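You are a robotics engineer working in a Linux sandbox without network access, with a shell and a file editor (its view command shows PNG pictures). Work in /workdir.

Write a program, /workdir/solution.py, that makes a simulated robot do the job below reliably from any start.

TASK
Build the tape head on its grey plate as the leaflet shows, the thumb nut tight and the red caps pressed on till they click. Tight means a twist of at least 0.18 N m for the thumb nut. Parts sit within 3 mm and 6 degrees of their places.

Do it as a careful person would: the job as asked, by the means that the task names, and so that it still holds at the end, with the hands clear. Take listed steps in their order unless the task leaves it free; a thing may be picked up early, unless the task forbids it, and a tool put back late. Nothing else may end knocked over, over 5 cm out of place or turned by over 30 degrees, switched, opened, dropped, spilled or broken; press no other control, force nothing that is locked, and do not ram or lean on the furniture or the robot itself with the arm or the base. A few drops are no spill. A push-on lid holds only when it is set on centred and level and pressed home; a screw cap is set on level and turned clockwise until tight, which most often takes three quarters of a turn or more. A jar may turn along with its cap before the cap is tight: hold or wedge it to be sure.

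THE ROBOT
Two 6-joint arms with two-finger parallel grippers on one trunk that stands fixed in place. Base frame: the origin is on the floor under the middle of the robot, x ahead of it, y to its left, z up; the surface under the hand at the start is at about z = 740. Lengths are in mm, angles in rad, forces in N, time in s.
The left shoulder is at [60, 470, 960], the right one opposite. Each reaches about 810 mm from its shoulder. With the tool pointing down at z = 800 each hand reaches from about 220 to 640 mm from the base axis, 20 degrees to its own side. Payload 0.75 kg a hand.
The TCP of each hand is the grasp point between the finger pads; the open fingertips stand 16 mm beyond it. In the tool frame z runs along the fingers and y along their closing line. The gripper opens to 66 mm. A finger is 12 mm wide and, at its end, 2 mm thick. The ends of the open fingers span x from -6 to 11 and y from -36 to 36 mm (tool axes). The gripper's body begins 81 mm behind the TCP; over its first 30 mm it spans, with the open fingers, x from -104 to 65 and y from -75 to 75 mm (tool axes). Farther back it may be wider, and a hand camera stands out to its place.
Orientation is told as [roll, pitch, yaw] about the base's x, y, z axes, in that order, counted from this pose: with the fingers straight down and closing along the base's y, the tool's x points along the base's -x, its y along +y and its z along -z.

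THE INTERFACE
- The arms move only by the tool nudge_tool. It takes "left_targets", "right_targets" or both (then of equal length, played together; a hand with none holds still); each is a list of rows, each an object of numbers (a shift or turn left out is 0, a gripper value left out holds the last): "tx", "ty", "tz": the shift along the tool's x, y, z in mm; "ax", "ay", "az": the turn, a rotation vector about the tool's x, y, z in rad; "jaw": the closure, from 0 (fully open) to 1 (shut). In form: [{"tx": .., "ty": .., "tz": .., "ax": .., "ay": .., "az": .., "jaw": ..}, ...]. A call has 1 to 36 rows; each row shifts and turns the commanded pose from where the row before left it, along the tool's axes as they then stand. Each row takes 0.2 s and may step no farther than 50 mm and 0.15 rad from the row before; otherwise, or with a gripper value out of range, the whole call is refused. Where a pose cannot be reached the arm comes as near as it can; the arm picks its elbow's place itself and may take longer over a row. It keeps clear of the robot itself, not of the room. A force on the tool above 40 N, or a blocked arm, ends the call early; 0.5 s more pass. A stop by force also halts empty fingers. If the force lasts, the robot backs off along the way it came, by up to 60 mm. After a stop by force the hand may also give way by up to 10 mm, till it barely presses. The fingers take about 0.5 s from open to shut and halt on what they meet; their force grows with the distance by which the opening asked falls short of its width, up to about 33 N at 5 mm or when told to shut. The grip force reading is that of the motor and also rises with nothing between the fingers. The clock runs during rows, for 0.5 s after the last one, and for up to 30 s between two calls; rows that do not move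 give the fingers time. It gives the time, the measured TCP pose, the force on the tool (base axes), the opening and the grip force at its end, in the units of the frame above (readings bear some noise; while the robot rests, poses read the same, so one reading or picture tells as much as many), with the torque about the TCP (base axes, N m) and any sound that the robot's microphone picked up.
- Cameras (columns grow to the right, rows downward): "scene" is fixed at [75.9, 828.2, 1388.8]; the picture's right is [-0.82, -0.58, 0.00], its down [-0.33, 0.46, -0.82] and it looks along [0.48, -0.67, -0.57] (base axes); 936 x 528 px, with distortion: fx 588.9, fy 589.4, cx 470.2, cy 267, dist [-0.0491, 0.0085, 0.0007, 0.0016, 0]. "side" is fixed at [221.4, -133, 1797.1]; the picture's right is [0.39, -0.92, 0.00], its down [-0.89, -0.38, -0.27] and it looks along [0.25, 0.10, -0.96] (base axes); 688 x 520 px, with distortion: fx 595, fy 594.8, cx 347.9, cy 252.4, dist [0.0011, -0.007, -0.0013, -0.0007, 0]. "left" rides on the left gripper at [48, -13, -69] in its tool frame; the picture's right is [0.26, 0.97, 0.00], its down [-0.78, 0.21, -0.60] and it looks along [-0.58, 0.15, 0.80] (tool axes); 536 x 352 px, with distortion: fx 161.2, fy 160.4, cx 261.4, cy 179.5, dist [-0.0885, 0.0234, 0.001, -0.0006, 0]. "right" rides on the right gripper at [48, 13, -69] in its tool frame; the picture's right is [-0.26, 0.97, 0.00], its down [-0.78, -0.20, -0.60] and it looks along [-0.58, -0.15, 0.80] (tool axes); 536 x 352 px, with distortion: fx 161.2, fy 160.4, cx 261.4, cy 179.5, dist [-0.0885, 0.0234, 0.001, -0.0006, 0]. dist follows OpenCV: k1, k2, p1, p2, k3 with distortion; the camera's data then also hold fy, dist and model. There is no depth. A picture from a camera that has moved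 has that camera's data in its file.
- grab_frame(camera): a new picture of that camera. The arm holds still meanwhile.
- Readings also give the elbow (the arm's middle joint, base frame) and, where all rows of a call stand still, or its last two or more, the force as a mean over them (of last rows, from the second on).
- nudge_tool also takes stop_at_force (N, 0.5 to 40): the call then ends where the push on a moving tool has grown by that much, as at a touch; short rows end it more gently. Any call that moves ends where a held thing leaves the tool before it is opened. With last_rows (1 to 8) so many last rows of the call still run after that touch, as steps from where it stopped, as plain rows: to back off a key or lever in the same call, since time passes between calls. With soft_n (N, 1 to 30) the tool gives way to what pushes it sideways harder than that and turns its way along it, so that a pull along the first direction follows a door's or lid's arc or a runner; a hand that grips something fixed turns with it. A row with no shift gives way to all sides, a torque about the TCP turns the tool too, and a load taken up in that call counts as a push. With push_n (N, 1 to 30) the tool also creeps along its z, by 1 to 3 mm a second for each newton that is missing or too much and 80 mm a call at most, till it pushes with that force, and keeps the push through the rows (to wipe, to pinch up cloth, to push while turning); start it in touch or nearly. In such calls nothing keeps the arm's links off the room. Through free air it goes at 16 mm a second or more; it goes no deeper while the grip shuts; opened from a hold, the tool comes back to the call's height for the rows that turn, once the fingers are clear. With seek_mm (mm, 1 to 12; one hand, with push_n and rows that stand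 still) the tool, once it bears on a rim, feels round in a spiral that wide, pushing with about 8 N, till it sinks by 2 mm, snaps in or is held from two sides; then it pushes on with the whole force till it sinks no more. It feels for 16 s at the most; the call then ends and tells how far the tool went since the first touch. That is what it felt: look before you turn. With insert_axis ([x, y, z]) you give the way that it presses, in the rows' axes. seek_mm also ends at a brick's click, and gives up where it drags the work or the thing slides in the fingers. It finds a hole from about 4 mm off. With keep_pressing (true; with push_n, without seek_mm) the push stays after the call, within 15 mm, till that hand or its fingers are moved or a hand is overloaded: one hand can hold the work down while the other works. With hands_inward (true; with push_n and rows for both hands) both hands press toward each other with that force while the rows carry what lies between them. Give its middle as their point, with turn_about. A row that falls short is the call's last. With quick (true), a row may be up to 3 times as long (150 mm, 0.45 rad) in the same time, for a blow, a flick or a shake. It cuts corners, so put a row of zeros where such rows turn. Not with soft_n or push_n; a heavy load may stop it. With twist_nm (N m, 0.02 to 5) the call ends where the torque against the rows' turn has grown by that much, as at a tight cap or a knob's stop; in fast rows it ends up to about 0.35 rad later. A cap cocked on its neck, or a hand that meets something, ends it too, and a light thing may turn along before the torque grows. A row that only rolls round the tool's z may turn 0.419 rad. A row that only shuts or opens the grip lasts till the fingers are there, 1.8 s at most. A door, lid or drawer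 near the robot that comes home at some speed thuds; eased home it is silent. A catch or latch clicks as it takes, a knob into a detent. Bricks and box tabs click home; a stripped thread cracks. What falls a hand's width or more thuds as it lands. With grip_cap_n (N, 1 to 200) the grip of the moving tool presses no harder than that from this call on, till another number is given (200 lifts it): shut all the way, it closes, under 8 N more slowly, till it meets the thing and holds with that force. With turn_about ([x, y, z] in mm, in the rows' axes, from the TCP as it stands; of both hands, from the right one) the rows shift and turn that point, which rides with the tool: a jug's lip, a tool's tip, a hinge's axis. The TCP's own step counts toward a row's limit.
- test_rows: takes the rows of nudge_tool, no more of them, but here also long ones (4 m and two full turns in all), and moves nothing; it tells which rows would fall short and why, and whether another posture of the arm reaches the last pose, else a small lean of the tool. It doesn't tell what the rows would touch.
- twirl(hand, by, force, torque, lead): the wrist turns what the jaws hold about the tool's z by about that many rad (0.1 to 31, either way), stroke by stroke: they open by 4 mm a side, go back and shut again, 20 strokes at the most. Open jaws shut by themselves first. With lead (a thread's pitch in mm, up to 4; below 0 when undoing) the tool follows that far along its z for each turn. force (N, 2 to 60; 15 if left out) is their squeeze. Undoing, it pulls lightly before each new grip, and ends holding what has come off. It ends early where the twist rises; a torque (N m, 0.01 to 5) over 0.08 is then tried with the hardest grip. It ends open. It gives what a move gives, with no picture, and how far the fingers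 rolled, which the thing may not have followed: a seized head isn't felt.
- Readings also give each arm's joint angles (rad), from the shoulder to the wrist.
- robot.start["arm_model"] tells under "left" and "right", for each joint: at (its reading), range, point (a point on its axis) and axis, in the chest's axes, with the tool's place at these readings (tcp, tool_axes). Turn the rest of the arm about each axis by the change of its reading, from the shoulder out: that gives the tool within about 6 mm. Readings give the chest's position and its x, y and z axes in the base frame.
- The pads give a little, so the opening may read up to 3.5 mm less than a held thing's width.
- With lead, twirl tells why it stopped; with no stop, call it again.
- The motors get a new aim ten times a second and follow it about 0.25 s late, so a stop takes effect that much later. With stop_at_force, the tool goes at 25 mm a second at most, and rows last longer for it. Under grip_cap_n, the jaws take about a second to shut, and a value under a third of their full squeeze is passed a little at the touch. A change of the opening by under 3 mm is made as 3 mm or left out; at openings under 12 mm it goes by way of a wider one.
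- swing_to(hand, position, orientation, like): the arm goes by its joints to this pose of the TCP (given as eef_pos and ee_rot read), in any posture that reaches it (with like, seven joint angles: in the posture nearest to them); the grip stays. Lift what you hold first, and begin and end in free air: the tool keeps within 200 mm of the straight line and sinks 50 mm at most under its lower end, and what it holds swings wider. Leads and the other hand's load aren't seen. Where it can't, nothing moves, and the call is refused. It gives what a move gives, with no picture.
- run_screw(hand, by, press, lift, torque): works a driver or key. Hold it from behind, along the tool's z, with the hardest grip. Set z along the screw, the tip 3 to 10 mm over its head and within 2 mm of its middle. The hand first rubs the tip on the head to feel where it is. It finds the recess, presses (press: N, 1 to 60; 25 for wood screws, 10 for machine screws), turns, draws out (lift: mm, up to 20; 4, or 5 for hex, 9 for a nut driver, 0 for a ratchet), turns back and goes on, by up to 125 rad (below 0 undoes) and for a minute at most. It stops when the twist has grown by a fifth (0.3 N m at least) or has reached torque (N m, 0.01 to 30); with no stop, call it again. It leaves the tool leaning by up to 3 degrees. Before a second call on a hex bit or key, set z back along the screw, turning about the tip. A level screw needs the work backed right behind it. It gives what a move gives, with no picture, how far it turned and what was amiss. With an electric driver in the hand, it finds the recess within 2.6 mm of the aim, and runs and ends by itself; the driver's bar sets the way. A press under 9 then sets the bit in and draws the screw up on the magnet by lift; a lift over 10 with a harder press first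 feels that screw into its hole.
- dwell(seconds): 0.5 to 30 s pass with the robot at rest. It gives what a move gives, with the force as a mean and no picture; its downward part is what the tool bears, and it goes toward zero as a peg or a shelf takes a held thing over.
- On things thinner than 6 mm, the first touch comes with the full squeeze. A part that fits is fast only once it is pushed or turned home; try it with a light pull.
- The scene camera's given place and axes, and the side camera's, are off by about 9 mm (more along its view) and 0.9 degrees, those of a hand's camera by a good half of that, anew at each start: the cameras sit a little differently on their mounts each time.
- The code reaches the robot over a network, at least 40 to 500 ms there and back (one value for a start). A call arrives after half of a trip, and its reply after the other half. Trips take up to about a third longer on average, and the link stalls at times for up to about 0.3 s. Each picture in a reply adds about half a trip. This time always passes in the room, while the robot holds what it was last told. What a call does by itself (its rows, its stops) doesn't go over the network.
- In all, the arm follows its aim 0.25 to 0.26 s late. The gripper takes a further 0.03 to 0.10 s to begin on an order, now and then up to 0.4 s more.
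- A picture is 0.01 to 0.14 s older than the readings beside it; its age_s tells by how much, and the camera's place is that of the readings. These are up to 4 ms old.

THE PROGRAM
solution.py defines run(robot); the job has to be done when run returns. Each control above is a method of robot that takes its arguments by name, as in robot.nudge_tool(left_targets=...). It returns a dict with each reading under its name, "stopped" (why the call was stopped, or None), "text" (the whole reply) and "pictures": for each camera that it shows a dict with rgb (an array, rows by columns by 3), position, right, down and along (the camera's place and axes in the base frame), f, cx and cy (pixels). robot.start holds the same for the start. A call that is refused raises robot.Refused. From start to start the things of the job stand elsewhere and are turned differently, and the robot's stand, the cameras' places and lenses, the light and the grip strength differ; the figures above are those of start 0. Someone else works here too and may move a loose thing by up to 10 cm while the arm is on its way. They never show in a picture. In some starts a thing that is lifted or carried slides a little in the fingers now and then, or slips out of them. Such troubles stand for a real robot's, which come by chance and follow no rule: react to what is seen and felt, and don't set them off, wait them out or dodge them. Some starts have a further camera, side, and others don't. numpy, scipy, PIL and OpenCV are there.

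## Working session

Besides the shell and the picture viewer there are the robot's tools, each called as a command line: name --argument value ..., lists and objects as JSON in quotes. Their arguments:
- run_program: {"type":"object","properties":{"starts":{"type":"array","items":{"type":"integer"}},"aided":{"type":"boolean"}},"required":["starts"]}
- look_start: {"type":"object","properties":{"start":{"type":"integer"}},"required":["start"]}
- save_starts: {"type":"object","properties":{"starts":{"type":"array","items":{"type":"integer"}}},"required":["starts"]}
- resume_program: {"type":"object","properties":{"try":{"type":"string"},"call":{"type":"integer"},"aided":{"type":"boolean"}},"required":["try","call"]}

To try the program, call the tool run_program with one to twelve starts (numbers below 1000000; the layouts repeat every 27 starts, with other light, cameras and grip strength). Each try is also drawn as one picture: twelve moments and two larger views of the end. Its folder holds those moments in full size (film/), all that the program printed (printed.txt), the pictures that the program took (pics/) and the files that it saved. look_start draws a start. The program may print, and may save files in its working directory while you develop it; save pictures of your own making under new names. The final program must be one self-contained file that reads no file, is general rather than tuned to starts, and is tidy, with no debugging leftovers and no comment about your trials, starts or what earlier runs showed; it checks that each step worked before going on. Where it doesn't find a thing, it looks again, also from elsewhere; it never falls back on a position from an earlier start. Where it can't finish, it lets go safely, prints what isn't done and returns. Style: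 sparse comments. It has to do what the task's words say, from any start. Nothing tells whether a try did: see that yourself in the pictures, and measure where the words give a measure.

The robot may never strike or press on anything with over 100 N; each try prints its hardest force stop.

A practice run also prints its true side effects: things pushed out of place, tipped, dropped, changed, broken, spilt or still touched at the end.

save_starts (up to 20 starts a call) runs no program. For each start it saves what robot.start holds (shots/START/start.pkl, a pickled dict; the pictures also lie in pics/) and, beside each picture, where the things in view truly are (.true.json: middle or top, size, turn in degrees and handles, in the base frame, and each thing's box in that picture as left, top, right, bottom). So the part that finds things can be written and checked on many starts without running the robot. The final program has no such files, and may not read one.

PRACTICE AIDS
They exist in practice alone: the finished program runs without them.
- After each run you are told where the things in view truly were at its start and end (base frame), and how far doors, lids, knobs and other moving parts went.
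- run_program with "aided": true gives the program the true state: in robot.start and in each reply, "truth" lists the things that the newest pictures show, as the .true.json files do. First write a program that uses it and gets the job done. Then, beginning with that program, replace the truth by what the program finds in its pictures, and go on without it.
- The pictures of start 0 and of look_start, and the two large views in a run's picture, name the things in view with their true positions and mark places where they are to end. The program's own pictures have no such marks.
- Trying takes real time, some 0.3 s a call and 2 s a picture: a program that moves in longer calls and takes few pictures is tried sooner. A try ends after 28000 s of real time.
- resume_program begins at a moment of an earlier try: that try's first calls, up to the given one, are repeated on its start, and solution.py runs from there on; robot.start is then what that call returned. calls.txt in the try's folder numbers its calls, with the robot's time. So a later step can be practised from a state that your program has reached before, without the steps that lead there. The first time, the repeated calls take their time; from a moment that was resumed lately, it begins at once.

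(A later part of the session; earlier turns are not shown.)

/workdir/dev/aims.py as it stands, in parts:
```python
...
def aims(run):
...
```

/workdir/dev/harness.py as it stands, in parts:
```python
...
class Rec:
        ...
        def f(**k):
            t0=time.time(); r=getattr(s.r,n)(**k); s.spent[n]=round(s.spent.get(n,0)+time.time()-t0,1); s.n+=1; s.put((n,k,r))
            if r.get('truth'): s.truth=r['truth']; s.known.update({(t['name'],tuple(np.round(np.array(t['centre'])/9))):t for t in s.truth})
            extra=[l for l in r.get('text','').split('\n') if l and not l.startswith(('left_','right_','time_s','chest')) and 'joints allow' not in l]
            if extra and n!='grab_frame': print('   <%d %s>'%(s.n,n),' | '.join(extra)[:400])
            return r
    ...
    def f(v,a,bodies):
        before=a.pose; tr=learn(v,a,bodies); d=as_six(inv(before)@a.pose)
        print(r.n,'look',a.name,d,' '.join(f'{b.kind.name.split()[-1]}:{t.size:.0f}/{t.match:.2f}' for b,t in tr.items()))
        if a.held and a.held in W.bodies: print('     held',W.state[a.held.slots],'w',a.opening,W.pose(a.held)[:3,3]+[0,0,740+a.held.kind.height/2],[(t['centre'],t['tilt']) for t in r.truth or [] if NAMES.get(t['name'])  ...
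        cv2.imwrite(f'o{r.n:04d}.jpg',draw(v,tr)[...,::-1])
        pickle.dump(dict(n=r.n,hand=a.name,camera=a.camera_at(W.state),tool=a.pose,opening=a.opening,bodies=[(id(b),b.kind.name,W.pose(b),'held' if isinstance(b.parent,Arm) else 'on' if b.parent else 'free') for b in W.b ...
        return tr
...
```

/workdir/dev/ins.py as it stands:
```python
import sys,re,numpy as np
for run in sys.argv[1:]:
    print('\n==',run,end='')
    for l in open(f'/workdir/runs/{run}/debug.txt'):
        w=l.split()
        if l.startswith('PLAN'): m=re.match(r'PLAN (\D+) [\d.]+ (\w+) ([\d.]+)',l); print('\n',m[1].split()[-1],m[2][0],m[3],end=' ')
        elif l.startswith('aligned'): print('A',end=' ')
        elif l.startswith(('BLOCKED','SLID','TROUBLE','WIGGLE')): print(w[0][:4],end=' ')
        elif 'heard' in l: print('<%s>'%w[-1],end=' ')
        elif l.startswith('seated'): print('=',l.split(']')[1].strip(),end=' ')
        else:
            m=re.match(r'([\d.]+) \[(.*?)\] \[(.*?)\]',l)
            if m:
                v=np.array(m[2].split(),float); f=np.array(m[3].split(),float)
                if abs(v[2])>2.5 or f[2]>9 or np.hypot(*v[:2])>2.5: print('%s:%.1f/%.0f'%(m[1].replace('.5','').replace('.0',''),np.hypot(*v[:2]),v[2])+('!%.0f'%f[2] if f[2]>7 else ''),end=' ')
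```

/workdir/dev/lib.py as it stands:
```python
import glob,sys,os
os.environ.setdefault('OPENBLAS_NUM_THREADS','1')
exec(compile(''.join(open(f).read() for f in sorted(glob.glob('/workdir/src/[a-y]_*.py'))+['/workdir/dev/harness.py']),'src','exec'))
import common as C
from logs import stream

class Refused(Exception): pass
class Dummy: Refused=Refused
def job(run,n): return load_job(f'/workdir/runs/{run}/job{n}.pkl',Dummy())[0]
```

```bash
cd /workdir/dev && python3 ins.py 017_start28 017_start30 017_start31 017_start38 017_start61 017_start64 017_start73 017_start78 | grep -v "^ [a-z]* [lr] [0-9.]* $" | cut -c1-210
```

```text
== 017_start28
 ring l 0.0 A 97:1.4/-3 45:1.3/4 WIGG 12:0.4/3!11 = 42 0.98 
 hub l 0.0 A 72:0.1/3 = 75 0.91 
 roll l 0.3 A = 108 0.78 
 disc r 0.7 A 94:2.4/5 WIGG 94:3.6/9 BLOC A 94:2.2/3 90:2.0/3 WIGG 90:0.6/3 85:1.7/4 WIGG 85:2.2/3 79:2.1/3!8 WIGG 64:0.6/4 WIGG 56:0.9/3!7 = 75 0.98 
 sleeve l 0.15 A = 31 1.00 
 nut r 0.6 SLID 
 nut l 0.0 TROU 
 nut l 0.0 A 92:0.3/1!10 91:0.3/2!12 = 38 0.94 
 roller r 0.8 A = 101 0.79 
 roller r 0.6 A = 66 0.80 
 roller r 0.3 A 57:1.9/4 WIGG 57:1.7/3 44:1.5/3 = 57 0.98 
 cap r 0.3 A <snap> = 49 0.90 
 cap r 0.6 SLID A <snap> = 51 0.88 
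 cap r 0.6 A 64:1.3/3 <snap> = 48 0.95 
 wiper r 0.15 A 21.3:1.0/4 WIGG 21.3:1.2/4 BLOC A = 61 1.00 
== 017_start30
 ring l 0.0 A 72:0.7/3 WIGG = 36 0.98 
 hub l 0.15 A = 102 0.98 
 roll l 0.45 A = 124 0.95 
 disc l 0.15 A 64:0.6/4!8 WIGG 64:0.5/3 BLOC SLID A 97:0.9/-3 85:1.7/-3 = 95 1.00 
 sleeve l 0.3 A 85:2.1/3 WIGG 74:2.7/6!11 WIGG 74:2.7/6 = 23 0.85 
 nut l 0.0 A = 38 0.81 TROU 
 roller l 0.45 A 51:1.3/3 WIGG 44:1.9/4 WIGG 44:1.8/3 BLOC SLID A 51:2.1/3 44:2.8/2 36:2.8/6!9 WIGG 36:3.1/4 BLOC A 66:2.9/2 57:2.5/4!7 WIGG 57:1.6/4 BLOC A 57:2.0/3 WIGG 44:2.7/4 WIGG 44:2.6/2 36:3.0/5 WIGG 36
 roller l 0.3 A 51:1.0/3 = 54 0.64 
 roller r 0.6 A 62:1.4/4 WIGG 62:0.6/3 BLOC A 27:1.1/4 WIGG 27:0.9/3 24:1.0/5 WIGG 22:1.3/3 = 68 0.60 
 cap l 0.15 A <snap> = 45 0.95 
 cap l 0.3 A <snap> = 47 0.85 
 cap l 0.45 A 64:1.9/5 WIGG <snap> = 49 0.91 
 wiper r 0.45 A = 72 0.96 
== 017_start31
 ring l 0.0 A 14:0.9/3 WIGG = 45 0.89 
 hub l 0.0 A 79:2.3/3 WIGG = 75 0.85 
 roll l 0.15 A = 106 0.55 
 disc r 0.7 A 56:1.3/3!8 = 76 1.00 
 sleeve l 0.15 A = 29 1.00 
 nut r 0.15 TROU 
 nut l 0.0 A 92:0.7/0!9 91:0.8/2!10 = 38 0.91 
 roller r 0.3 A 62:2.2/3 57:2.4/4!8 WIGG 57:2.0/4 BLOC A 57:0.6/3 WIGG 36:0.8/3 27:1.1/3 24:1.2/3 WIGG 22:1.2/3 = 83 0.94 
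 roller r 0.45 A 57:1.4/4 WIGG 57:1.4/5 BLOC A = 64 0.88 
 roller r 0.3 A = 56 0.94 
 cap r 0.3 A <snap> = 50 0.93 
 cap l 0.3 A 62:0.8/3 <snap> = 49 0.95 
 cap r 0.3 A 64:0.8/3 62:0.7/3 <snap> = 32 0.96 
 wiper l 0.3 A 21.3:0.7/3 WIGG 17.3:0.8/4 WIGG 14:0.4/3 WIGG = 75 0.77 
== 017_start38
 ring l 0.3 A 94:1.0/3 WIGG 72:1.3/3 WIGG 64:1.3/3 55:1.2/3 WIGG 45:1.9/4 WIGG 35:2.1/4 WIGG 35:1.5/3 BLOC TROU 
 ring l 0.3 A 85:1.1/3 79:1.5/3 WIGG 72:1.5/8!13 WIGG 72:1.3/7!10 BLOC SLID A 85:1.7/-3 45:0.3/2!11 = 44 0.73 
 hub l 0.3 A 94:1.4/4!8 WIGG 79:0.5/3!7 64:0.6/6!12 WIGG 64:0.7/6!14 BLOC SLID A 94:2.9/4 WIGG 94:2.4/4 BLOC A 94:1.6/3 WIGG 94:1.7/3 BLOC A 97:2.4/3 WIGG 79:0.8/3 64:0.7/8!15 WIGG 64:0.9/8 BLOC = 57 0.53 
 roll l 0.45 A 49:1.7/4 WIGG = 105 0.32 
 disc l 0.3 A 79:0.7/3!14 WIGG 64:0.7/7!16 WIGG 64:0.4/6!12 BLOC SLID A 94:0.9/4 WIGG 94:1.5/4!7 BLOC A 97:2.8/-0 72:2.9/-1 = 135 0.72 
 sleeve l 0.3 A 74:2.0/6!10 WIGG 74:1.3/5!10 = 26 1.00 TROU TROU TROU TROU TROU TROU TROU TROU TROU TROU TROU TROU 
== 017_start61
 ring l 0.0 A = 49 0.86 
 hub l 0.0 A 85:2.5/0 = 78 0.77 
 roll l 0.15 A = 92 0.61 
 disc r 0.7 A 85:0.7/-3 = 71 0.99 
 sleeve l 0.3 A = 29 1.00 
 nut l 0.0 A = 43 0.94 
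 roller r 0.3 A 51:0.9/-3 = 82 0.90 
 roller r 0.45 A 62:1.3/3 WIGG 57:1.1/3 WIGG 51:1.7/4 WIGG 44:1.1/3 WIGG 27:1.6/4 WIGG 24:1.1/3 22:1.2/3 = 58 0.76 
 roller r 0.3 A = 56 1.00 
 cap l 0.15 A <snap> = 47 0.97 
 cap r 0.6 SLID A 64:2.0/3 WIGG 64:1.7/3 <snap> = 48 0.93 
 cap r 0.3 A <snap> = 45 0.93 
 wiper r 0.15 A 21.3:1.3/3 WIGG 17.3:1.3/4 WIGG 14:1.3/3 WIGG = 59 0.94 
== 017_start64
 ring l 0.45 A = 47 0.96 
 hub l 0.0 TROU 
 hub l 0.15 A = 94 0.87 
 roll l 0.3 A = 103 0.64 
 disc r 0.7 A 79:1.1/3 WIGG 56:0.8/3 = 77 0.94 
 sleeve r 0.7 A 97:2.3/4 WIGG 85:1.6/3 WIGG 79:1.6/4 WIGG 74:2.9/7 WIGG 74:1.9/4 72:1.8/3 = 20 0.76 
 nut l 0.0 A 91:0.8/3 = 41 0.88 
 roller l 0.15 A 66:1.5/3 WIGG 57:0.8/3 WIGG 51:1.1/3 WIGG 51:0.3/3 44:1.1/4 WIGG 44:1.0/3 36:1.1/4 WIGG 36:1.0/3 27:1.0/4 WIGG 24:0.6/3 WIGG 22:0.9/3 = 78 0.97 
 roller r 0.6 A = 67 0.72 
 roller r 0.3 A = 61 0.90 
 cap r 0.3 A <snap> = 50 0.89 
 cap r 0.6 A 64:1.2/5 WIGG 64:1.2/3 <snap> = 50 0.90 
 cap r 0.3 A 64:1.2/3 <snap> = 49 0.98 
 wiper r 0.15 A = 63 0.81 
== 017_start73
 ring l 0.0 A 72:0.6/3 64:1.1/3 = 44 0.89 
 hub l 0.0 A 85:1.4/3 WIGG = 75 0.68 
 roll l 0.3 A = 143 0.81 
 disc r 0.7 A 79:1.8/3!8 WIGG 79:1.5/3 BLOC A 97:1.3/-3 90:0.6/-3 85:1.4/3 56:0.7/3!8 = 79 0.95 
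 sleeve r 0.7 A 90:1.3/3 WIGG 85:0.8/3 WIGG 74:1.1/3 WIGG 72:1.1/3 = 19 0.94 
 nut l 0.0 A 91:0.6/2!11 = 41 0.82 
 roller l 0.15 A 57:1.2/3 WIGG 24:1.2/3 WIGG = 74 0.98 
 roller l 0.15 A 57:1.5/5!8 WIGG = 57 1.00 
 roller l 0.45 A 69:1.3/-4 57:1.7/5!8 WIGG 57:2.7/5 BLOC A 66:0.4/4 WIGG 27:0.6/3 WIGG = 62 0.77 
 cap l 0.15 A <snap> = 45 0.95 
 cap r 0.6 SLID A 64:0.4/6 WIGG 64:2.2/6!8 BLOC A 64:1.6/5 WIGG <snap> = 48 0.90 
 cap r 0.45 A 64:1.3/4 WIGG <snap> = 50 0.78 
 wiper r 0.0 SLID A = 54 0.93 
== 017_start78
 ring l 0.15 A 85:2.5/1 79:2.6/2 72:4.1/6!10 WIGG 64:2.6/6!11 WIGG 64:2.5/4!10 BLOC SLID A = 39 0.95 
 hub l 0.0 A = 71 0.96 
 roll l 0.3 SLID A = 124 0.88 
 disc l 0.15 A = 124 0.98 
 sleeve l 0.3 A = 27 0.91 
 nut l 0.0 A = 38 1.00 
 roller l 0.45 SLID A 69:3.1/-6 66:3.1/-3 62:2.7/-4 57:3.2/-5 51:3.2/-4 44:3.1/-4 36:2.8/0!12 27:2.2/9!25 WIGG 27:2.3/9!22 BLOC SLID A 22:0.8/2!10 = 81 0.99 
 roller l 0.3 A 66:2.3/4!8 WIGG = 57 0.89 
 roller r 0.8 A 66:0.7/3 WIGG 51:0.1/4 WIGG 44:0.6/5 WIGG 27:0.2/3 WIGG 24:0.1/3 WIGG = 70 0.80 
 cap l 0.15 A <snap> = 45 0.92 
 cap l 0.15 A <snap> = 45 0.92 
 cap l 0.3 A <snap> = 46 0.95 
 wiper l 0.0 A = 57 0.85 
```

```bash
cd /workdir/runs && for r in 017_start30 017_start73 017_start61; do awk '/^PLAN red cap/{p=1} /^PLAN felt/{p=0} p' $r/debug.txt | grep -v "look\|load\|try\|score\|CHECK" | cut -c1-170 | sed 's/  */ /g' | awk '/held/{h=$0;next} /^aligned/{print h} {print}' | head -48; echo; done | head -120
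```

```text
PLAN red cap 1.0 left 0.15 False -0.9998452915914827 None -0.9448712658758665
 held [ 1.62 0.11 0.23 0. -9.14 0.04] w 16.7 [444.65 76.53 817.59] [([376.0, 181.0, 747.0], 0), ([498.0, -268.0, 747.0], 0), ([445.0, 78.0, 819.0], 1)]
aligned [-0.86 0.5 -1.97]
69.0 [-1.16 0.79 1.08] [-7.9 7.6 1.8]
64 [-0.06 -0.2 1.67] [-6.2 5.9 2.6]
62.5 [ 0.42 -0.31 1.58] [ 1.5 -1.3 3.6]
press 6 [448.44 73.61 84.34] [ 1.4 -1.6 9.6]
 <677 nudge_tool> heard: snap
press 11 [448.63 73.18 83.23] [ 4.2 -3.4 15.4]
press 16 [447.94 73.72 78.82] [ 6. -6.5 17.8]
seated [-0.04 -0.06 -0.47 0.1 -0.1 0. ] 45 0.95
PLAN red cap 2.5 right 0.15 False 0.43281986957403784 [351.9 -40. ] 0.9744152236090682
PLAN red cap 1.0 left 0.3 False -1.0536143360152632 None -0.5223391909207342
 held [ 2.15 0.14 0.35 -0.28 -9.01 0.03] w 16.7 [524.26 103.68 815.76] [([376.0, 181.0, 747.0], 0), ([523.0, 106.0, 817.0], 1), ([448.0, 76.0, 810.0], 0)]
aligned [-0.48 0.78 -1.16]
69.0 [ 0.07 -0.73 0.23] [ 5.5 -5.8 4.7]
64 [ 0.46 0.2 -0.62] [-3.6 4.7 3.4]
62.5 [ 0.77 -0.09 1.61] [-7.4 7.8 0.7]
 <735 nudge_tool> heard: snap
press 6 [524.34 100.42 81.66] [-8.6 7.4 12.9]
press 11 [524.25 100.31 81.18] [-2.4 2.1 19.3]
seated [ 0.05 0.05 -0.47 -0.11 0.09 -0. ] 47 0.85
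PLAN red cap 1.8 left 0.45 False 0.059333272964608774 None -0.6142742874307958
 held [ 1.94 0.12 0.41 -0.4 -9.11 -0. ] w 17.1 [520.12 27.73 819.77] [([519.0, 31.0, 822.0], 0), ([526.0, 101.0, 810.0], 0), ([448.0, 76.0, 810.0], 0)]
aligned [ 1.09 -0.65 1.44]
69.0 [ 1.27 0.76 -0.32] [ 4.5 -4.8 5.9]
64 [1.88 0.09 4.89] [-8.6 8.7 3.6]
WIGGLE
64 [ 1.94 -1.43 1.76] [-8.5 9.7 2. ]
62.5 [ 1.96 -1.31 0.91] [ 5.7 -5.3 3.2]
press 6 [517.59 30.86 81.38] [ 0.9 -3. 10.6]
 <769 nudge_tool> heard: snap
press 11 [518.07 30.6 80.19] [-0.1 0. 19.5]
press 16 [518.16 30.69 80.23] [ 4.1 -5.4 25.9]
seated [ 0.05 -0.02 0.47 -0.01 0.01 -0. ] 49 0.91

PLAN red cap 0.9 left 0.15 False -1.1060343605988925 None -0.7709284966947856
 held [ 0.59 0.11 -0.23 -0.27 -7.69 0. ] w 16.8 [394.9 27.69 819.21] [([376.0, -183.0, 747.0], 0), ([397.0, 27.0, 821.0], 1), ([329.0, -319.0, 747.0], 0)]
aligned [-0.3 0.29 0.31]
69.0 [-0.1 0.05 0.01] [-1.3 1.8 3.7]
64 [ 0.31 -0.15 0.9 ] [ 3.1 -4.6 4.2]
62.5 [ 0.25 -0.18 1.5 ] [-1.8 2.4 3. ]
press 6 [396.95 26.76 82.88] [ 2.6 -3.8 9. ]
 <497 nudge_tool> heard: snap
press 11 [397.35 26.48 81.45] [ 3.3 -3.4 17.9]
press 16 [397.43 26.36 81.45] [ 4.3 -4.8 26.7]
seated [-0.04 -0.04 -0.42 0.09 -0.07 -0. ] 45 0.95
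PLAN red cap 2.4 right 0.6 False -0.4575725636060467 None 0.8995666153000297
SLID
 held [ 2.26 -0.17 0.53 0.63 -73.44 -0.02] w 16.8 [474.06 51.68 819.94] [([475.0, 49.0, 821.0], 4), ([399.0, 26.0, 810.0], 0), ([329.0, -319.0, 747.0], 0)]
aligned [-0.79 0.54 0.1 ]
69.0 [-0.73 -0.43 1.53] [0.4 0.7 5.5]
64 [-0.36 -0.03 6.35] [-4.5 -6.1 6.3]
WIGGLE
64 [ 1.79 -1.3 6.2 ] [-7.3 -8. 7.7]
BLOCKED
 held [ 2.37 -0.2 0.45 0.77 -74.36 -0.01] w 16.8 [474.29 51.56 819.47] [([476.0, 49.0, 820.0], 4), ([399.0, 26.0, 810.0], 0), ([329.0, -319.0, 747.0], 0)]
aligned [ 0.24 -0.72 -0.59]
69.0 [ 0.46 -0.85 1.18] [-0.8 -0.2 3.5]
64 [1.41 0.72 4.87] [-2.7 -2.9 4.1]
WIGGLE
64 [0.82 1.12 1.81] [1.7 1.2 3.4]
62.5 [1.18 0.97 1.18] [5. 6.5 3.4]
press 6 [472.04 48.45 81.96] [-6.1 -6.7 8.9]
 <543 nudge_tool> heard: snap
press 11 [472.47 48.94 81.19] [ 2.3 2.9 17.9]
press 16 [472.43 48.73 81.18] [ -8.8 -10.8 23. ]
seated [-0.04 0.07 -0.24 0.03 -0.27 -0. ] 48 0.90
PLAN red cap 1.9 right 0.45 False 1.3149175238297643 None 0.9851099922540393
 held [ 2.43 -0.15 0.42 0.48 -8.86 -0.03] w 16.8 [468.13 -17.8 820.55] [([477.0, 50.0, 810.0], 0), ([399.0, 26.0, 810.0], 0), ([469.0, -21.0, 823.0], 0)]
aligned [-0.37 0.09 -0.43]
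69.0 [ 0.4 -1.3 0.01] [1. 0.1 4. ]
64 [ 1.33 -0.15 4.28] [1.1 0.9 6.8]
WIGGLE
64 [1.16 0.83 1.57] [4.4 5.1 3. ]
62.5 [1.19 0.77 1.01] [1.5 0.3 4.6]
press 6 [467.25 -21.44 82.79] [-0.5 -0.8 10. ]
 <579 nudge_tool> heard: snap
press 11 [467.81 -20.95 81.76] [-1.9 0.5 17.6]
press 16 [468. -20.72 81.2 ] [ 4.5 4.8 26. ]
seated [ 0.1 -0.04 -0.84 0.05 0.19 0. ] 50 0.78

PLAN red cap 1.1 left 0.15 False -1.1152455059468214 None -1.0724334548474568
 held [ 0.04 -0.01 -0.25 0.08 -11.3 0. ] w 17.1 [396.56 27.04 821.26] [([399.0, 27.0, 822.0], 1), ([401.0, -161.0, 747.0], 0), ([444.0, -136.0, 747.0], 0)]
aligned [-0.74 0.15 0.42]
69.0 [ 0.19 -0.99 -0.06] [ 3.8 -2.5 4.1]
64 [ 0.2 -0.6 -0.39] [ 1.8 -2.1 4.2]
62.5 [ 0.54 -0.98 1.04] [ 7.2 -7.8 0.5]
 <481 nudge_tool> heard: snap
press 6 [396.82 25.46 80.81] [-6.1 7.7 12.8]
press 11 [397.26 25.08 80.85] [ 1.2 0.1 21.9]
seated [ 0.04 0. -0.03 -0.05 0.01 -0. ] 47 0.97
PLAN red cap 2.0 right 0.6 False 1.5433830528164216 None 0.5976048800366822
SLID
 held [ 2.29 -0.07 1.46 0.16 -65.81 -0. ] w 16.8 [475.38 51.59 824.06] [([399.0, 26.0, 810.0], 0), ([476.0, 51.0, 825.0], 1), ([444.0, -136.0, 747.0], 0)]
aligned [-0.08 -0.43 -0.39]
69.0 [1.39 0.23 0.56] [-0.8 -2.3 4.5]
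64 [1.83 0.72 3.11] [2. 1.9 3.9]
WIGGLE
64 [1.6 0.61 3.16] [ 1.1 -0.5 2.5]
press 6 [471.32 47.03 82.25] [-0.1 0.2 6.8]
 <517 nudge_tool> heard: snap
press 11 [472.15 47.28 80.98] [ 5. 6.5 16.6]
press 16 [472.36 47.41 80.88] [-2.2 -2.3 25.3]
seated [ 0.04 -0. 0.08 0.1 -0.05 -0. ] 48 0.93
PLAN red cap 1.3 right 0.3 False 1.1704842987095212 None 0.983971597486961
 held [ 1.23 -0.11 0.22 0.29 -4.71 -0.02] w 16.8 [466.44 -21.21 817.83] [([399.0, 26.0, 810.0], 0), ([477.0, 50.0, 810.0], 0), ([469.0, -21.0, 819.0], 0)]
aligned [-0.16 -0.26 0.87]
69.0 [ 0.13 -0.02 0.29] [ -8.1 -10. 2.5]
64 [ 0.98 0.59 -0.17] [2.6 1.2 4.3]
62.5 [0.95 0.57 1.2 ] [1.2 1.8 2.1]
 <547 nudge_tool> heard: snap
press 6 [467.7 -21.85 81.61] [ 1.1 0.6 13.2]
press 11 [467.66 -21.81 81.18] [-4. -6. 18.2]
seated [ 0.09 -0.06 -0.19 0.23 0.1 0. ] 45 0.93
```

```bash
cd /workdir/dev && cat > t45.py <<'E'
from aims import *
import glob
for d in sorted(glob.glob('/workdir/runs/0[01]*_*')):
    run=d.split('/')[-1]
    if not os.path.exists(d+'/log.pkl') or run<'009': continue
    try: A=list(aims(run))
    except Exception as e: continue
    tg=0
    for j,(i,h,k,r,qa,qm,Aa,T) in enumerate(A):
        rows=k.get(h+'_targets',[])
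        if rows and rows[0].get('jaw')==1.0: tg=r['time_s']; zg=T[:3,3].copy()
        if r['stopped'] and 'left the' in r['stopped']:
            print(run,i,h,'rows',len(rows),'since grip %.1f'%(r['time_s']-tg),'grip at',zg.round(),'now',T[:3,3].round(),'prev',A[j-1][7][:3,3].round(),'w',A[j-1][3][h+'_gripper_width'],r[h+'_gripper_width'],r.get('heard'),r['stopped'][:90])
E
python3 t45.py | cut -c1-260; grep -c FORGET ../runs/017*/debug.txt | tr '\n' ' '; grep -h -B3 "FORGET" ../runs/017_start{28,30,31,61,64,73,78}/debug.txt | grep "FORGET\|PLAN\|TROUB" | cut -c1-100
```

```text
012_start1 33 left rows 2 since grip 628.1 grip at [434. 134. 113.] now [448. 146. 114.] prev [444. 144. 113.] w 17.1 0.0 None stopped in row 2 (left hand): the held thing left the tool; the commanded pose is now the 
016_start20 88 left rows 22 since grip 3.9 grip at [433. 366.  35.] now [436. 365. 100.] prev [434. 366.  56.] w 23.2 0.0 None stopped in row 4 (left hand): the held thing left the tool; the commanded pose is now the 
017_start30 414 left rows 1 since grip 4.9 grip at [483. 181. 106.] now [480. 168. 110.] prev [478. 170. 108.] w 15.6 0.0 None stopped in row 1 (left hand): the held thing left the tool; the commanded pose is now the 
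../runs/017_start0/debug.txt:1 ../runs/017_start28/debug.txt:3 ../runs/017_start29/debug.txt:1 ../runs/017_start30/debug.txt:1 ../runs/017_start31/debug.txt:2 ../runs/017_start38/debug.txt:0 ../runs/017_start60/debug.txt:3 ../runs/017_start61/debug.txt:0 ../runs/017_start64/debug.txt:1 ../runs/017_start67/debug.txt:1 ../runs/017_start73/debug.txt:0 ../runs/017_start78/debug.txt:0 FORGET felt wiper [ 634.68 -205.21]
PLAN clamp disc 2.0 right 0.7 False -0.4352517313251376 None 1.0194214863490805
FORGET felt wiper [ 635.5  -203.38]
PLAN thumb nut 0.1 left 0.0 False -1.0107002442478326 None -0.7258939043622494
FORGET thumb nut [304.91  79.5 ]
FORGET red cap [374.74 180.47]
PLAN clamp disc 1.9 right 0.7 False -0.38445834903796516 None 1.0163561127934782
FORGET red cap [ 508.33 -172.37]
PLAN thumb nut 1.6 right 0.15 False 0.7425818428117397 [310.2  20. ] 1.0986950092484606
FORGET thumb nut [465.31 -98.02]
PLAN reel hub 0.2 left 0.0 False -0.4350316820751127 None -0.7178621327775443
FORGET reel hub [368.31 326.68]
```

```bash
cd /workdir/runs && for x in "017_start28 FORGET.thumb" "017_start31 FORGET.thumb" "017_start64 FORGET.reel" "017_start30 TROUBLE"; do set -- $x; echo "== $1"; grep -B5 -A7 "$2" $1/debug.txt | grep -v "try\|score" | cut -c1-200 | sed 's/  */ /g' | head -14; done; echo; grep -B3 -A12 "left the tool" 016_start20/debug.txt | cut -c1-200 | head -24
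```

```text
== 017_start28
280 look right [-0.5 -0.26 -0.28 0.26 -0.57 0.78] plate:84/0.76 leaflet:25/0.84 hub:12/0.00 roll:15/0.81 cap:25/0.71 sleeve:8/0.83 nut:23/0.95 disc:47/0.73 cap:18/0.55 roller:26/0.90
 held [ 3.76 -0.04 -3.07 0.46 -22.99 -0.06] w 28.3 [311.96 80.3 766.29] [([310.0, 80.0, 767.0], 2)]
287 look right [-0.45 0.12 0.44 0.3 0.84 0.31] plate:116/0.83 leaflet:29/0.86 wall:0/0.00 hub:22/0.24 roll:48/0.88 cap:28/0.69 sleeve:10/0.68 nut:35/1.00 disc:41/0.92 cap:25/0.90 roller:23/0.88
PLAN thumb nut 0.1 left 0.0 False -1.0107002442478326 None -0.7258939043622494
291 look left [-0.16 -0.56 0.04 -0.58 1.22 -0.94] plate:166/0.75 leaflet:16/0.35 wall:5/0.71 wiper:50/0.92 hub:34/0.63 roll:63/0.64 cap:18/0.98 cap:18/1.00 nut:40/0.00 disc:46/0.92 cap:15/0.73 rolle
FORGET thumb nut [304.91 79.5 ]
293 look left [-0.3 0.24 0.15 -0.52 -0.01 -0.86] plate:138/0.82 leaflet:54/0.60 wall:4/0.78 wiper:39/0.93 hub:31/1.00 roll:56/0.79 cap:16/0.98 cap:15/1.00 sleeve:11/0.92 disc:50/0.57 cap:13/0.75 ro
PLAN thumb nut 0.1 left 0.0 False -0.9189174564563921 None -0.725819634488448
296 look left [ 0.15 -0.55 0.19 -0.49 -0.04 -1.14] plate:178/0.79 leaflet:13/0.12 wall:7/0.87 wiper:28/0.97 hub:17/0.84 roll:31/0.71 cap:14/0.97 disc:24/0.92 cap:13/0.93 roller:8/0.00 nut:42/0.97
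299 look left [ 0.07 0.05 0.13 0.2 1.34 -0.95] plate:216/0.66 leaflet:7/0.00 wall:0/0.00 wiper:35/0.93 hub:17/0.37 roll:32/0.39 cap:17/0.90 disc:24/0.96 cap:5/0.00 roller:7/0.00 nut:38/0.97
 load [(51, np.float64(0.82)), (54, np.float64(0.95))]
== 017_start31
221 look left [-0.01 0.34 -0.04 -1.11 0.38 1.24] plate:118/0.92 leaflet:67/0.97 roller:8/1.00 hub:50/0.91 roll:105/0.83 roller:29/1.00 sleeve:29/1.00 disc:121/0.92
seated [ 0.02 0.03 -0.51 -0.04 0.05 -0. ] 29 1.00
CHECKPOINT 221 thumb nut t 336.1 293.8
PLAN thumb nut 1.6 right 0.15 False 0.7425818428117397 [310.2 20. ] 1.0986950092484606
225 look right [-0.07 -0.2 -0.12 -0.79 0.55 0.8 ] plate:96/0.44 leaflet:19/1.00 roller:43/0.94 nut:37/0.00 cap:44/1.00
FORGET thumb nut [465.31 -98.02]
227 look right [ 0.12 0.1 0.39 -1.66 0.37 2.58] plate:92/0.93 leaflet:41/0.46 wall:8/1.00 wiper:50/0.91 roller:50/0.95 hub:17/0.57 cap:32/0.93 nut:41/0.98
PLAN thumb nut 1.6 right 0.15 False 0.6346643483897438 [310.2 20. ] 1.0986950092484606
230 look right [-0.32 0.13 -0.38 1.31 -1.1 -1.57] plate:30/0.88 leaflet:42/0.55 wall:5/1.00 roller:104/0.85 cap:36/0.98 nut:37/0.97
233 look right [ 0.04 -0.19 0.17 0.97 -0.59 -1.17] leaflet:35/0.59 roller:56/1.00 cap:41/0.84 nut:37/0.97
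 load [(47, np.float64(0.76)), (54, np.float64(0.92))]
== 017_start64
58 look left [-0.22 0.01 -0.19 -0.43 -1.2 -0.34] plate:161/0.94 leaflet:73/0.90 wall:2/0.82 roller:87/0.95 disc:7/1.00 ring:47/0.96 cap:17/1.00 sleeve:5/0.91 cap:9/0.65
seated [ 0.04 -0.04 -0.74 0.33 0.17 -0. ] 47 0.96
CHECKPOINT 58 reel hub t 109.3 38.5
PLAN reel hub 0.2 left 0.0 False -0.4350316820751127 None -0.7178621327775443
61 look left [ 0.25 0.33 0.01 0.68 -0.28 -0.78] leaflet:57/0.93 hub:82/0.01
FORGET reel hub [368.31 326.68]
63 look left [ 0.06 0.36 -0.25 0.57 0.23 1.53] plate:24/0.66 leaflet:69/0.94 wall:5/0.33 roller:64/0.99 roll:19/0.94 hub:67/1.00
PLAN reel hub 0.1 left 0.15 False -0.47730395767339134 None -0.7177700699379852
66 look left [-0.92 0.55 0.65 -0.08 2.3 0.96] plate:70/0.53 leaflet:13/1.00 roll:81/0.97 hub:100/1.00
69 look left [ 0.09 0.22 0.23 -0.4 1.17 0.29] plate:57/0.35 leaflet:14/1.00 roll:25/1.00 hub:92/1.00
 load [(160, np.float64(0.87)), (162, np.float64(0.87))]
== 017_start30
check -0.04 0.00 25.5
check -0.02 0.00 24.7
check 0.12 0.02 24.3
check -0.01 0.03 15.6
 <414 nudge_tool> stopped in row 1 (left hand): the held thing left the tool; the commanded pose is now the measured one
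TROUBLE Stopped('stopped in row 1 (left hand): the held thing left the tool; the commanded pose is now the measured one')
417 look left [-0.4 -0.66 0.11 -1.46 0.76 3.53] plate:76/0.98 leaflet:29/0.94 wall:2/0.77 hub:54/0.94 nut:29/1.00 disc:88/0.96 cap:27/0.80 roll:74/0.83
421 look left [ 0.71 -0.66 -0. -0.31 0.81 4.18] plate:84/0.96 leaflet:29/0.03 hub:50/0.94 nut:36/0.93 disc:113/0.93 cap:49/1.00 cap:26/0.80 roll:96/0.82
regrip [-1.05 -0.12 0.49] 85.33713815334352
 <428 nudge_tool> stopped in row 3 (left hand): the torque grew by the amount asked; the commanded pose is now the measured one
431 look left [-0.14 -0.64 0.21 -1.78 -0.13 2.2 ] plate:55/0.98 leaflet:25/0.10 hub:53/0.98 nut:37/0.77 disc:95/0.96 cap:31/0.76 roll:91/0.85
regrip [-0.85 1.74 -1.27] 85.82745803865784
check 0.13 0.04 28.9

   load [(139, np.float64(0.76)), (129, np.float64(0.84))]
87 look left [-0.03 -0.11  0.04 -0.19 -0.66  0.78] plate:37/0.57 leaflet:50/0.94 hub:80/0.78 roll:14/0.79
     held [ 0.18 -0.04 -0.14  0.82 -6.24  0.01] w 23.2 [435.1 364.1 777.2] [([432.0, 363.0, 777.0], 0)]
   <88 nudge_tool> stopped in row 4 (left hand): the held thing left the tool; the commanded pose is now the measured one
TROUBLE Stopped('stopped in row 4 (left hand): the held thing left the tool; the commanded pose is now the measured one')
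FORGET reel hub [441.36 361.93]
91 look left [ 0.13  0.14  0.13 -0.73  0.74 -0.41] plate:90/0.62 leaflet:76/0.95 wall:5/0.23 ring:16/0.70 roll:14/0.77
   score 0.80   try reel hub [433.5  363.21   0.  ] 87 0.72 236
PLAN reel hub 0.1726043359518685 left 0.0 False -0.27689566606382804 None -0.5831533126951296
94 look left [ 0.29 -0.18  0.36  0.62  0.39  1.45] plate:52/0.47 leaflet:60/0.89 roll:20/0.69 hub:82/0.85
97 look left [-0.27 -0.06  0.11  0.79 -0.31  0.43] plate:31/0.50 leaflet:48/0.85 roll:23/0.65 hub:96/0.88
   load [(141, np.float64(0.79)), (139, np.float64(0.87))]
104 look left [-0.03  0.08 -0.05  0.11 -0.82 -0.78] plate:39/0.58 leaflet:50/0.85 roll:14/0.87 hub:80/0.78
     held [ 1.3  -0.03 -0.    1.11 -8.76 -0.  ] w 23.2 [436.59 363.46 776.45] [([433.0, 363.0, 777.0], 0)]
   load [(138, np.float64(0.8)), (124, np.float64(0.73))]
106 look left [ 0.12  0.18 -0.19  0.93  0.28  0.51] plate:72/0.90 leaflet:22/0.75 wall:5/0.89 roller:66/0.91 roll:107/0.78 cap:17/0.54 cap:16/0.60 hub:79/0.80
     held [ 1.28 -0.03 -0.    1.08 -9.14 -0.01] w 23.2 [488.43 189.13 876.01] [([486.0, 189.0, 876.0], 0)]
```

```bash
cd /workdir/runs && for r in 28 30 31 60 61 64 67 73 78; do echo "== $r"; grep "^stroke\|^check\|^regrip\|stopped in\|out of reach" 017_start$r/debug.txt | python3 -c "
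import sys,re
o=[]
for l in sys.stdin:
    w=l.replace('[',' ').replace(']',' ').split()
    if w[0]=='regrip': o.append('| R(%.1f,%.1f)z%.0f'%(float(w[1]),float(w[2]),float(w[4])))
    elif w[0]=='stroke': o.append('S%.2f(%.1f,%.1f,%.0f)w%s'%(float(w[1]),float(w[2]),float(w[3]),float(w[4]),w[5]))
    elif w[0]=='check': o.append('%s/%s'%(w[1],w[3]))
    elif 'torque' in l: o.append('STOP'+w[5])
    else: o.append('!')
print(' '.join(o)[:900])"; done
```

```text
== 28
| R(0.2,-0.6)z93 S0.06(0.6,0.3,14)w28.3 | R(-0.2,0.1)z92 S-0.01(-0.5,-0.1,14)w28.9 | R(-0.1,0.4)z91 S0.08(-0.6,0.0,14)w28.9 | R(-0.1,-0.1)z90 S0.08(-0.5,0.0,13)w28.3 | R(0.6,-0.8)z89 S0.04(0.5,0.2,15)w28.6 | R(-0.3,-0.5)z89 S0.01(0.5,-0.2,14)w29.1 | R(0.6,0.2)z88 S0.05(-0.9,-0.1,14)w29.1 | R(0.1,0.2)z87 STOP19 | R(0.8,-0.3)z86 0.18/28.3 0.24/28.3 0.29/28.3 0.28/28.3 0.32/28.3 0.32/28.3
== 30
| R(-1.1,0.6)z93 S-0.01(-0.5,-0.5,14)w28.9 | R(-0.2,-0.2)z92 S0.02(-0.0,-0.2,14)w29.3 | R(0.4,0.2)z91 S-0.01(0.5,-0.4,14)w28.1 | R(-1.0,0.6)z90 S0.05(-0.7,0.2,14)w28.5 | R(0.4,-0.4)z89 S0.02(-0.1,0.2,15)w28.9 | R(-0.2,0.3)z88 S0.00(-0.3,-0.4,13)w28.9 | R(-0.3,-1.0)z87 S0.04(1.0,0.1,15)w28.5 | R(0.2,0.2)z87 S0.24(8.2,4.2,16)w24.3 | R(0.1,0.1)z86 STOP3 | R(5.6,-3.5)z86 -0.04/27.4 -0.04/25.5 -0.02/24.7 0.12/24.3 -0.01/15.6 ! ! | R(-1.1,-0.1)z85 STOP3 | R(-0.8,1.7)z86 0.13/28.9 0.08/28.9 0.05/28.9 0.06/28.9 -0.05/28.5 0.11/28.5 0.23/28.5 0.25/28.5 0.28/28.5 0.25/28.9
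== 31
| R(-0.3,0.3)z92 S0.02(0.0,-0.3,14)w28.8 | R(0.1,0.0)z92 S0.06(-0.0,-0.2,16)w28.4 | R(-0.2,0.4)z91 S0.01(-0.6,0.1,14)w28.6 | R(-0.1,0.3)z90 S0.04(-0.5,-0.3,14)w29.0 | R(-0.1,0.1)z89 S-0.01(-0.4,-0.2,14)w29.0 | R(0.3,0.4)z88 S0.05(-0.3,-0.1,14)w28.4 | R(0.4,0.2)z88 S0.08(-0.6,0.3,15)w28.4 | R(-0.4,-0.5)z87 STOP19 | R(1.0,-0.7)z86 0.26/29.0 0.26/29.0 0.26/29.0 0.21/29.0 0.13/29.0 0.09/28.6 0.10/28.4 0.25/28.4 0.31/28.4 0.33/28.4
== 60
| R(-0.0,-0.2)z92 S0.09(0.1,-0.2,14)w28.5 | R(0.2,0.4)z92 S0.01(-0.5,0.1,14)w28.8 | R(-0.0,-0.1)z91 S0.02(0.0,-0.0,14)w29.1 | R(-0.2,0.5)z90 S-0.02(-0.7,-0.0,14)w29.0 | R(0.3,0.1)z89 S0.05(-0.5,0.1,16)w28.5 | R(0.2,0.5)z89 S0.07(-0.6,0.2,14)w28.6 | R(0.0,-0.1)z88 S0.06(-0.1,-0.1,16)w29.1 | R(0.1,-0.3)z87 STOP20 | R(-0.1,-0.1)z86 0.06/28.8 0.04/28.6 0.12/28.5 0.25/28.5 0.32/28.5 0.28/28.6 ! ! ! ! ! ! ! ! ! ! ! ! ! ! ! ! ! ! ! ! ! ! ! ! ! ! ! ! ! ! ! ! ! !
== 61
| R(-0.0,-0.3)z92 S0.04(0.1,-0.0,15)w29.0 | R(-0.1,0.2)z92 S0.11(-0.7,0.2,15)w28.1 | R(0.4,-1.2)z91 S0.06(0.8,0.7,15)w28.4 | R(0.5,0.8)z90 S-0.02(-0.5,0.2,13)w29.0 | R(0.3,-1.2)z89 S0.05(1.4,-0.3,13)w28.4 | R(-0.1,-0.1)z88 S-0.03(-0.3,0.2,14)w28.1 | R(-0.4,-0.3)z88 S0.07(0.4,0.4,14)w28.4 | R(-0.1,0.2)z87 STOP19 | R(-1.3,1.5)z86 0.10/28.7 0.11/28.4 0.19/28.1 0.18/28.4 0.17/28.4 0.27/28.4 0.25/28.1 0.27/28.1
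== 64
| R(-0.2,0.1)z92 S0.00(-0.1,-0.7,13)w28.5 | R(0.3,-0.6)z92 S-0.01(1.1,-0.5,17)w28.9 | R(-0.3,-0.2)z91 S0.04(0.4,-0.5,15)w28.9 | R(0.4,-0.3)z90 S0.06(0.4,-0.8,15)w28.1 | R(0.0,1.1)z89 S0.01(-0.8,-0.4,14)w28.5 | R(-0.4,-0.1)z88 S0.08(0.0,-0.6,14)w28.9 | R(-0.1,-0.3)z87 S0.02(0.1,-0.4,14)w29.3 | R(-0.6,0.0)z87 STOP19 | R(-0.6,0.4)z86 0.17/28.1 0.29/28.1 0.34/28.1 0.38/28.1 0.39/28.1 0.43/28.1
== 67
| R(-0.0,-1.3)z92 S0.05(1.3,0.2,15)w28.3 | R(-1.1,1.3)z92 S0.06(-1.8,-0.7,11)w28.8 | R(0.8,-0.2)z91 S0.01(0.1,0.2,15)w28.8 | R(0.1,0.4)z90 S0.08(-0.0,-0.2,14)w28.3 | R(0.1,0.1)z89 S0.06(-0.3,0.3,15)w28.3 | R(-0.2,0.0)z89 S0.05(-0.0,0.1,14)w28.8 | R(0.2,0.2)z88 S0.04(0.4,-0.1,15)w29.1 | R(-0.9,1.1)z87 STOP19 | R(-0.0,-0.7)z85 0.19/28.3 0.29/28.3 0.31/28.3 0.30/28.3 0.38/28.3 0.38/28.3 !
== 73
| R(0.1,0.4)z92 S0.07(0.1,-0.5,14)w28.8 | R(0.4,-0.2)z92 S0.10(0.6,-0.0,15)w28.2 | R(0.4,0.2)z91 S0.06(-0.0,-0.5,14)w28.5 | R(-0.4,-0.3)z90 S0.02(0.3,-0.1,15)w29.1 | R(0.4,-0.1)z89 S0.05(-0.0,-0.3,15)w28.8 | R(-0.1,0.4)z88 S0.02(-0.8,0.0,16)w28.2 | R(-0.2,-0.6)z87 S0.08(0.3,-0.1,14)w28.5 | R(-0.1,-0.2)z87 STOP20 | R(1.1,-1.4)z86 0.31/28.8 0.33/28.8 0.36/28.8 0.38/28.8 0.37/29.1 0.26/29.1
== 78
| R(0.0,-0.1)z92 S0.02(0.2,-0.2,14)w28.9 | R(1.0,-1.3)z92 S0.06(1.3,0.1,15)w29.2 | R(0.1,0.5)z91 S0.02(-1.4,-0.6,14)w28.6 | R(-0.2,-0.1)z91 S0.03(-0.2,-0.2,15)w28.9 | R(0.1,-0.3)z91 S0.01(0.1,-0.0,15)w29.2 | R(0.2,0.1)z91 S0.01(-0.3,-0.3,15)w28.9 | R(-0.1,-0.4)z87 S0.03(-0.1,0.3,14)w28.2 | R(0.2,0.1)z86 STOP19 | R(0.3,-0.2)z86 0.22/28.6 0.25/28.6 0.29/28.6 0.30/28.6 0.32/28.6 0.30/28.6
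```

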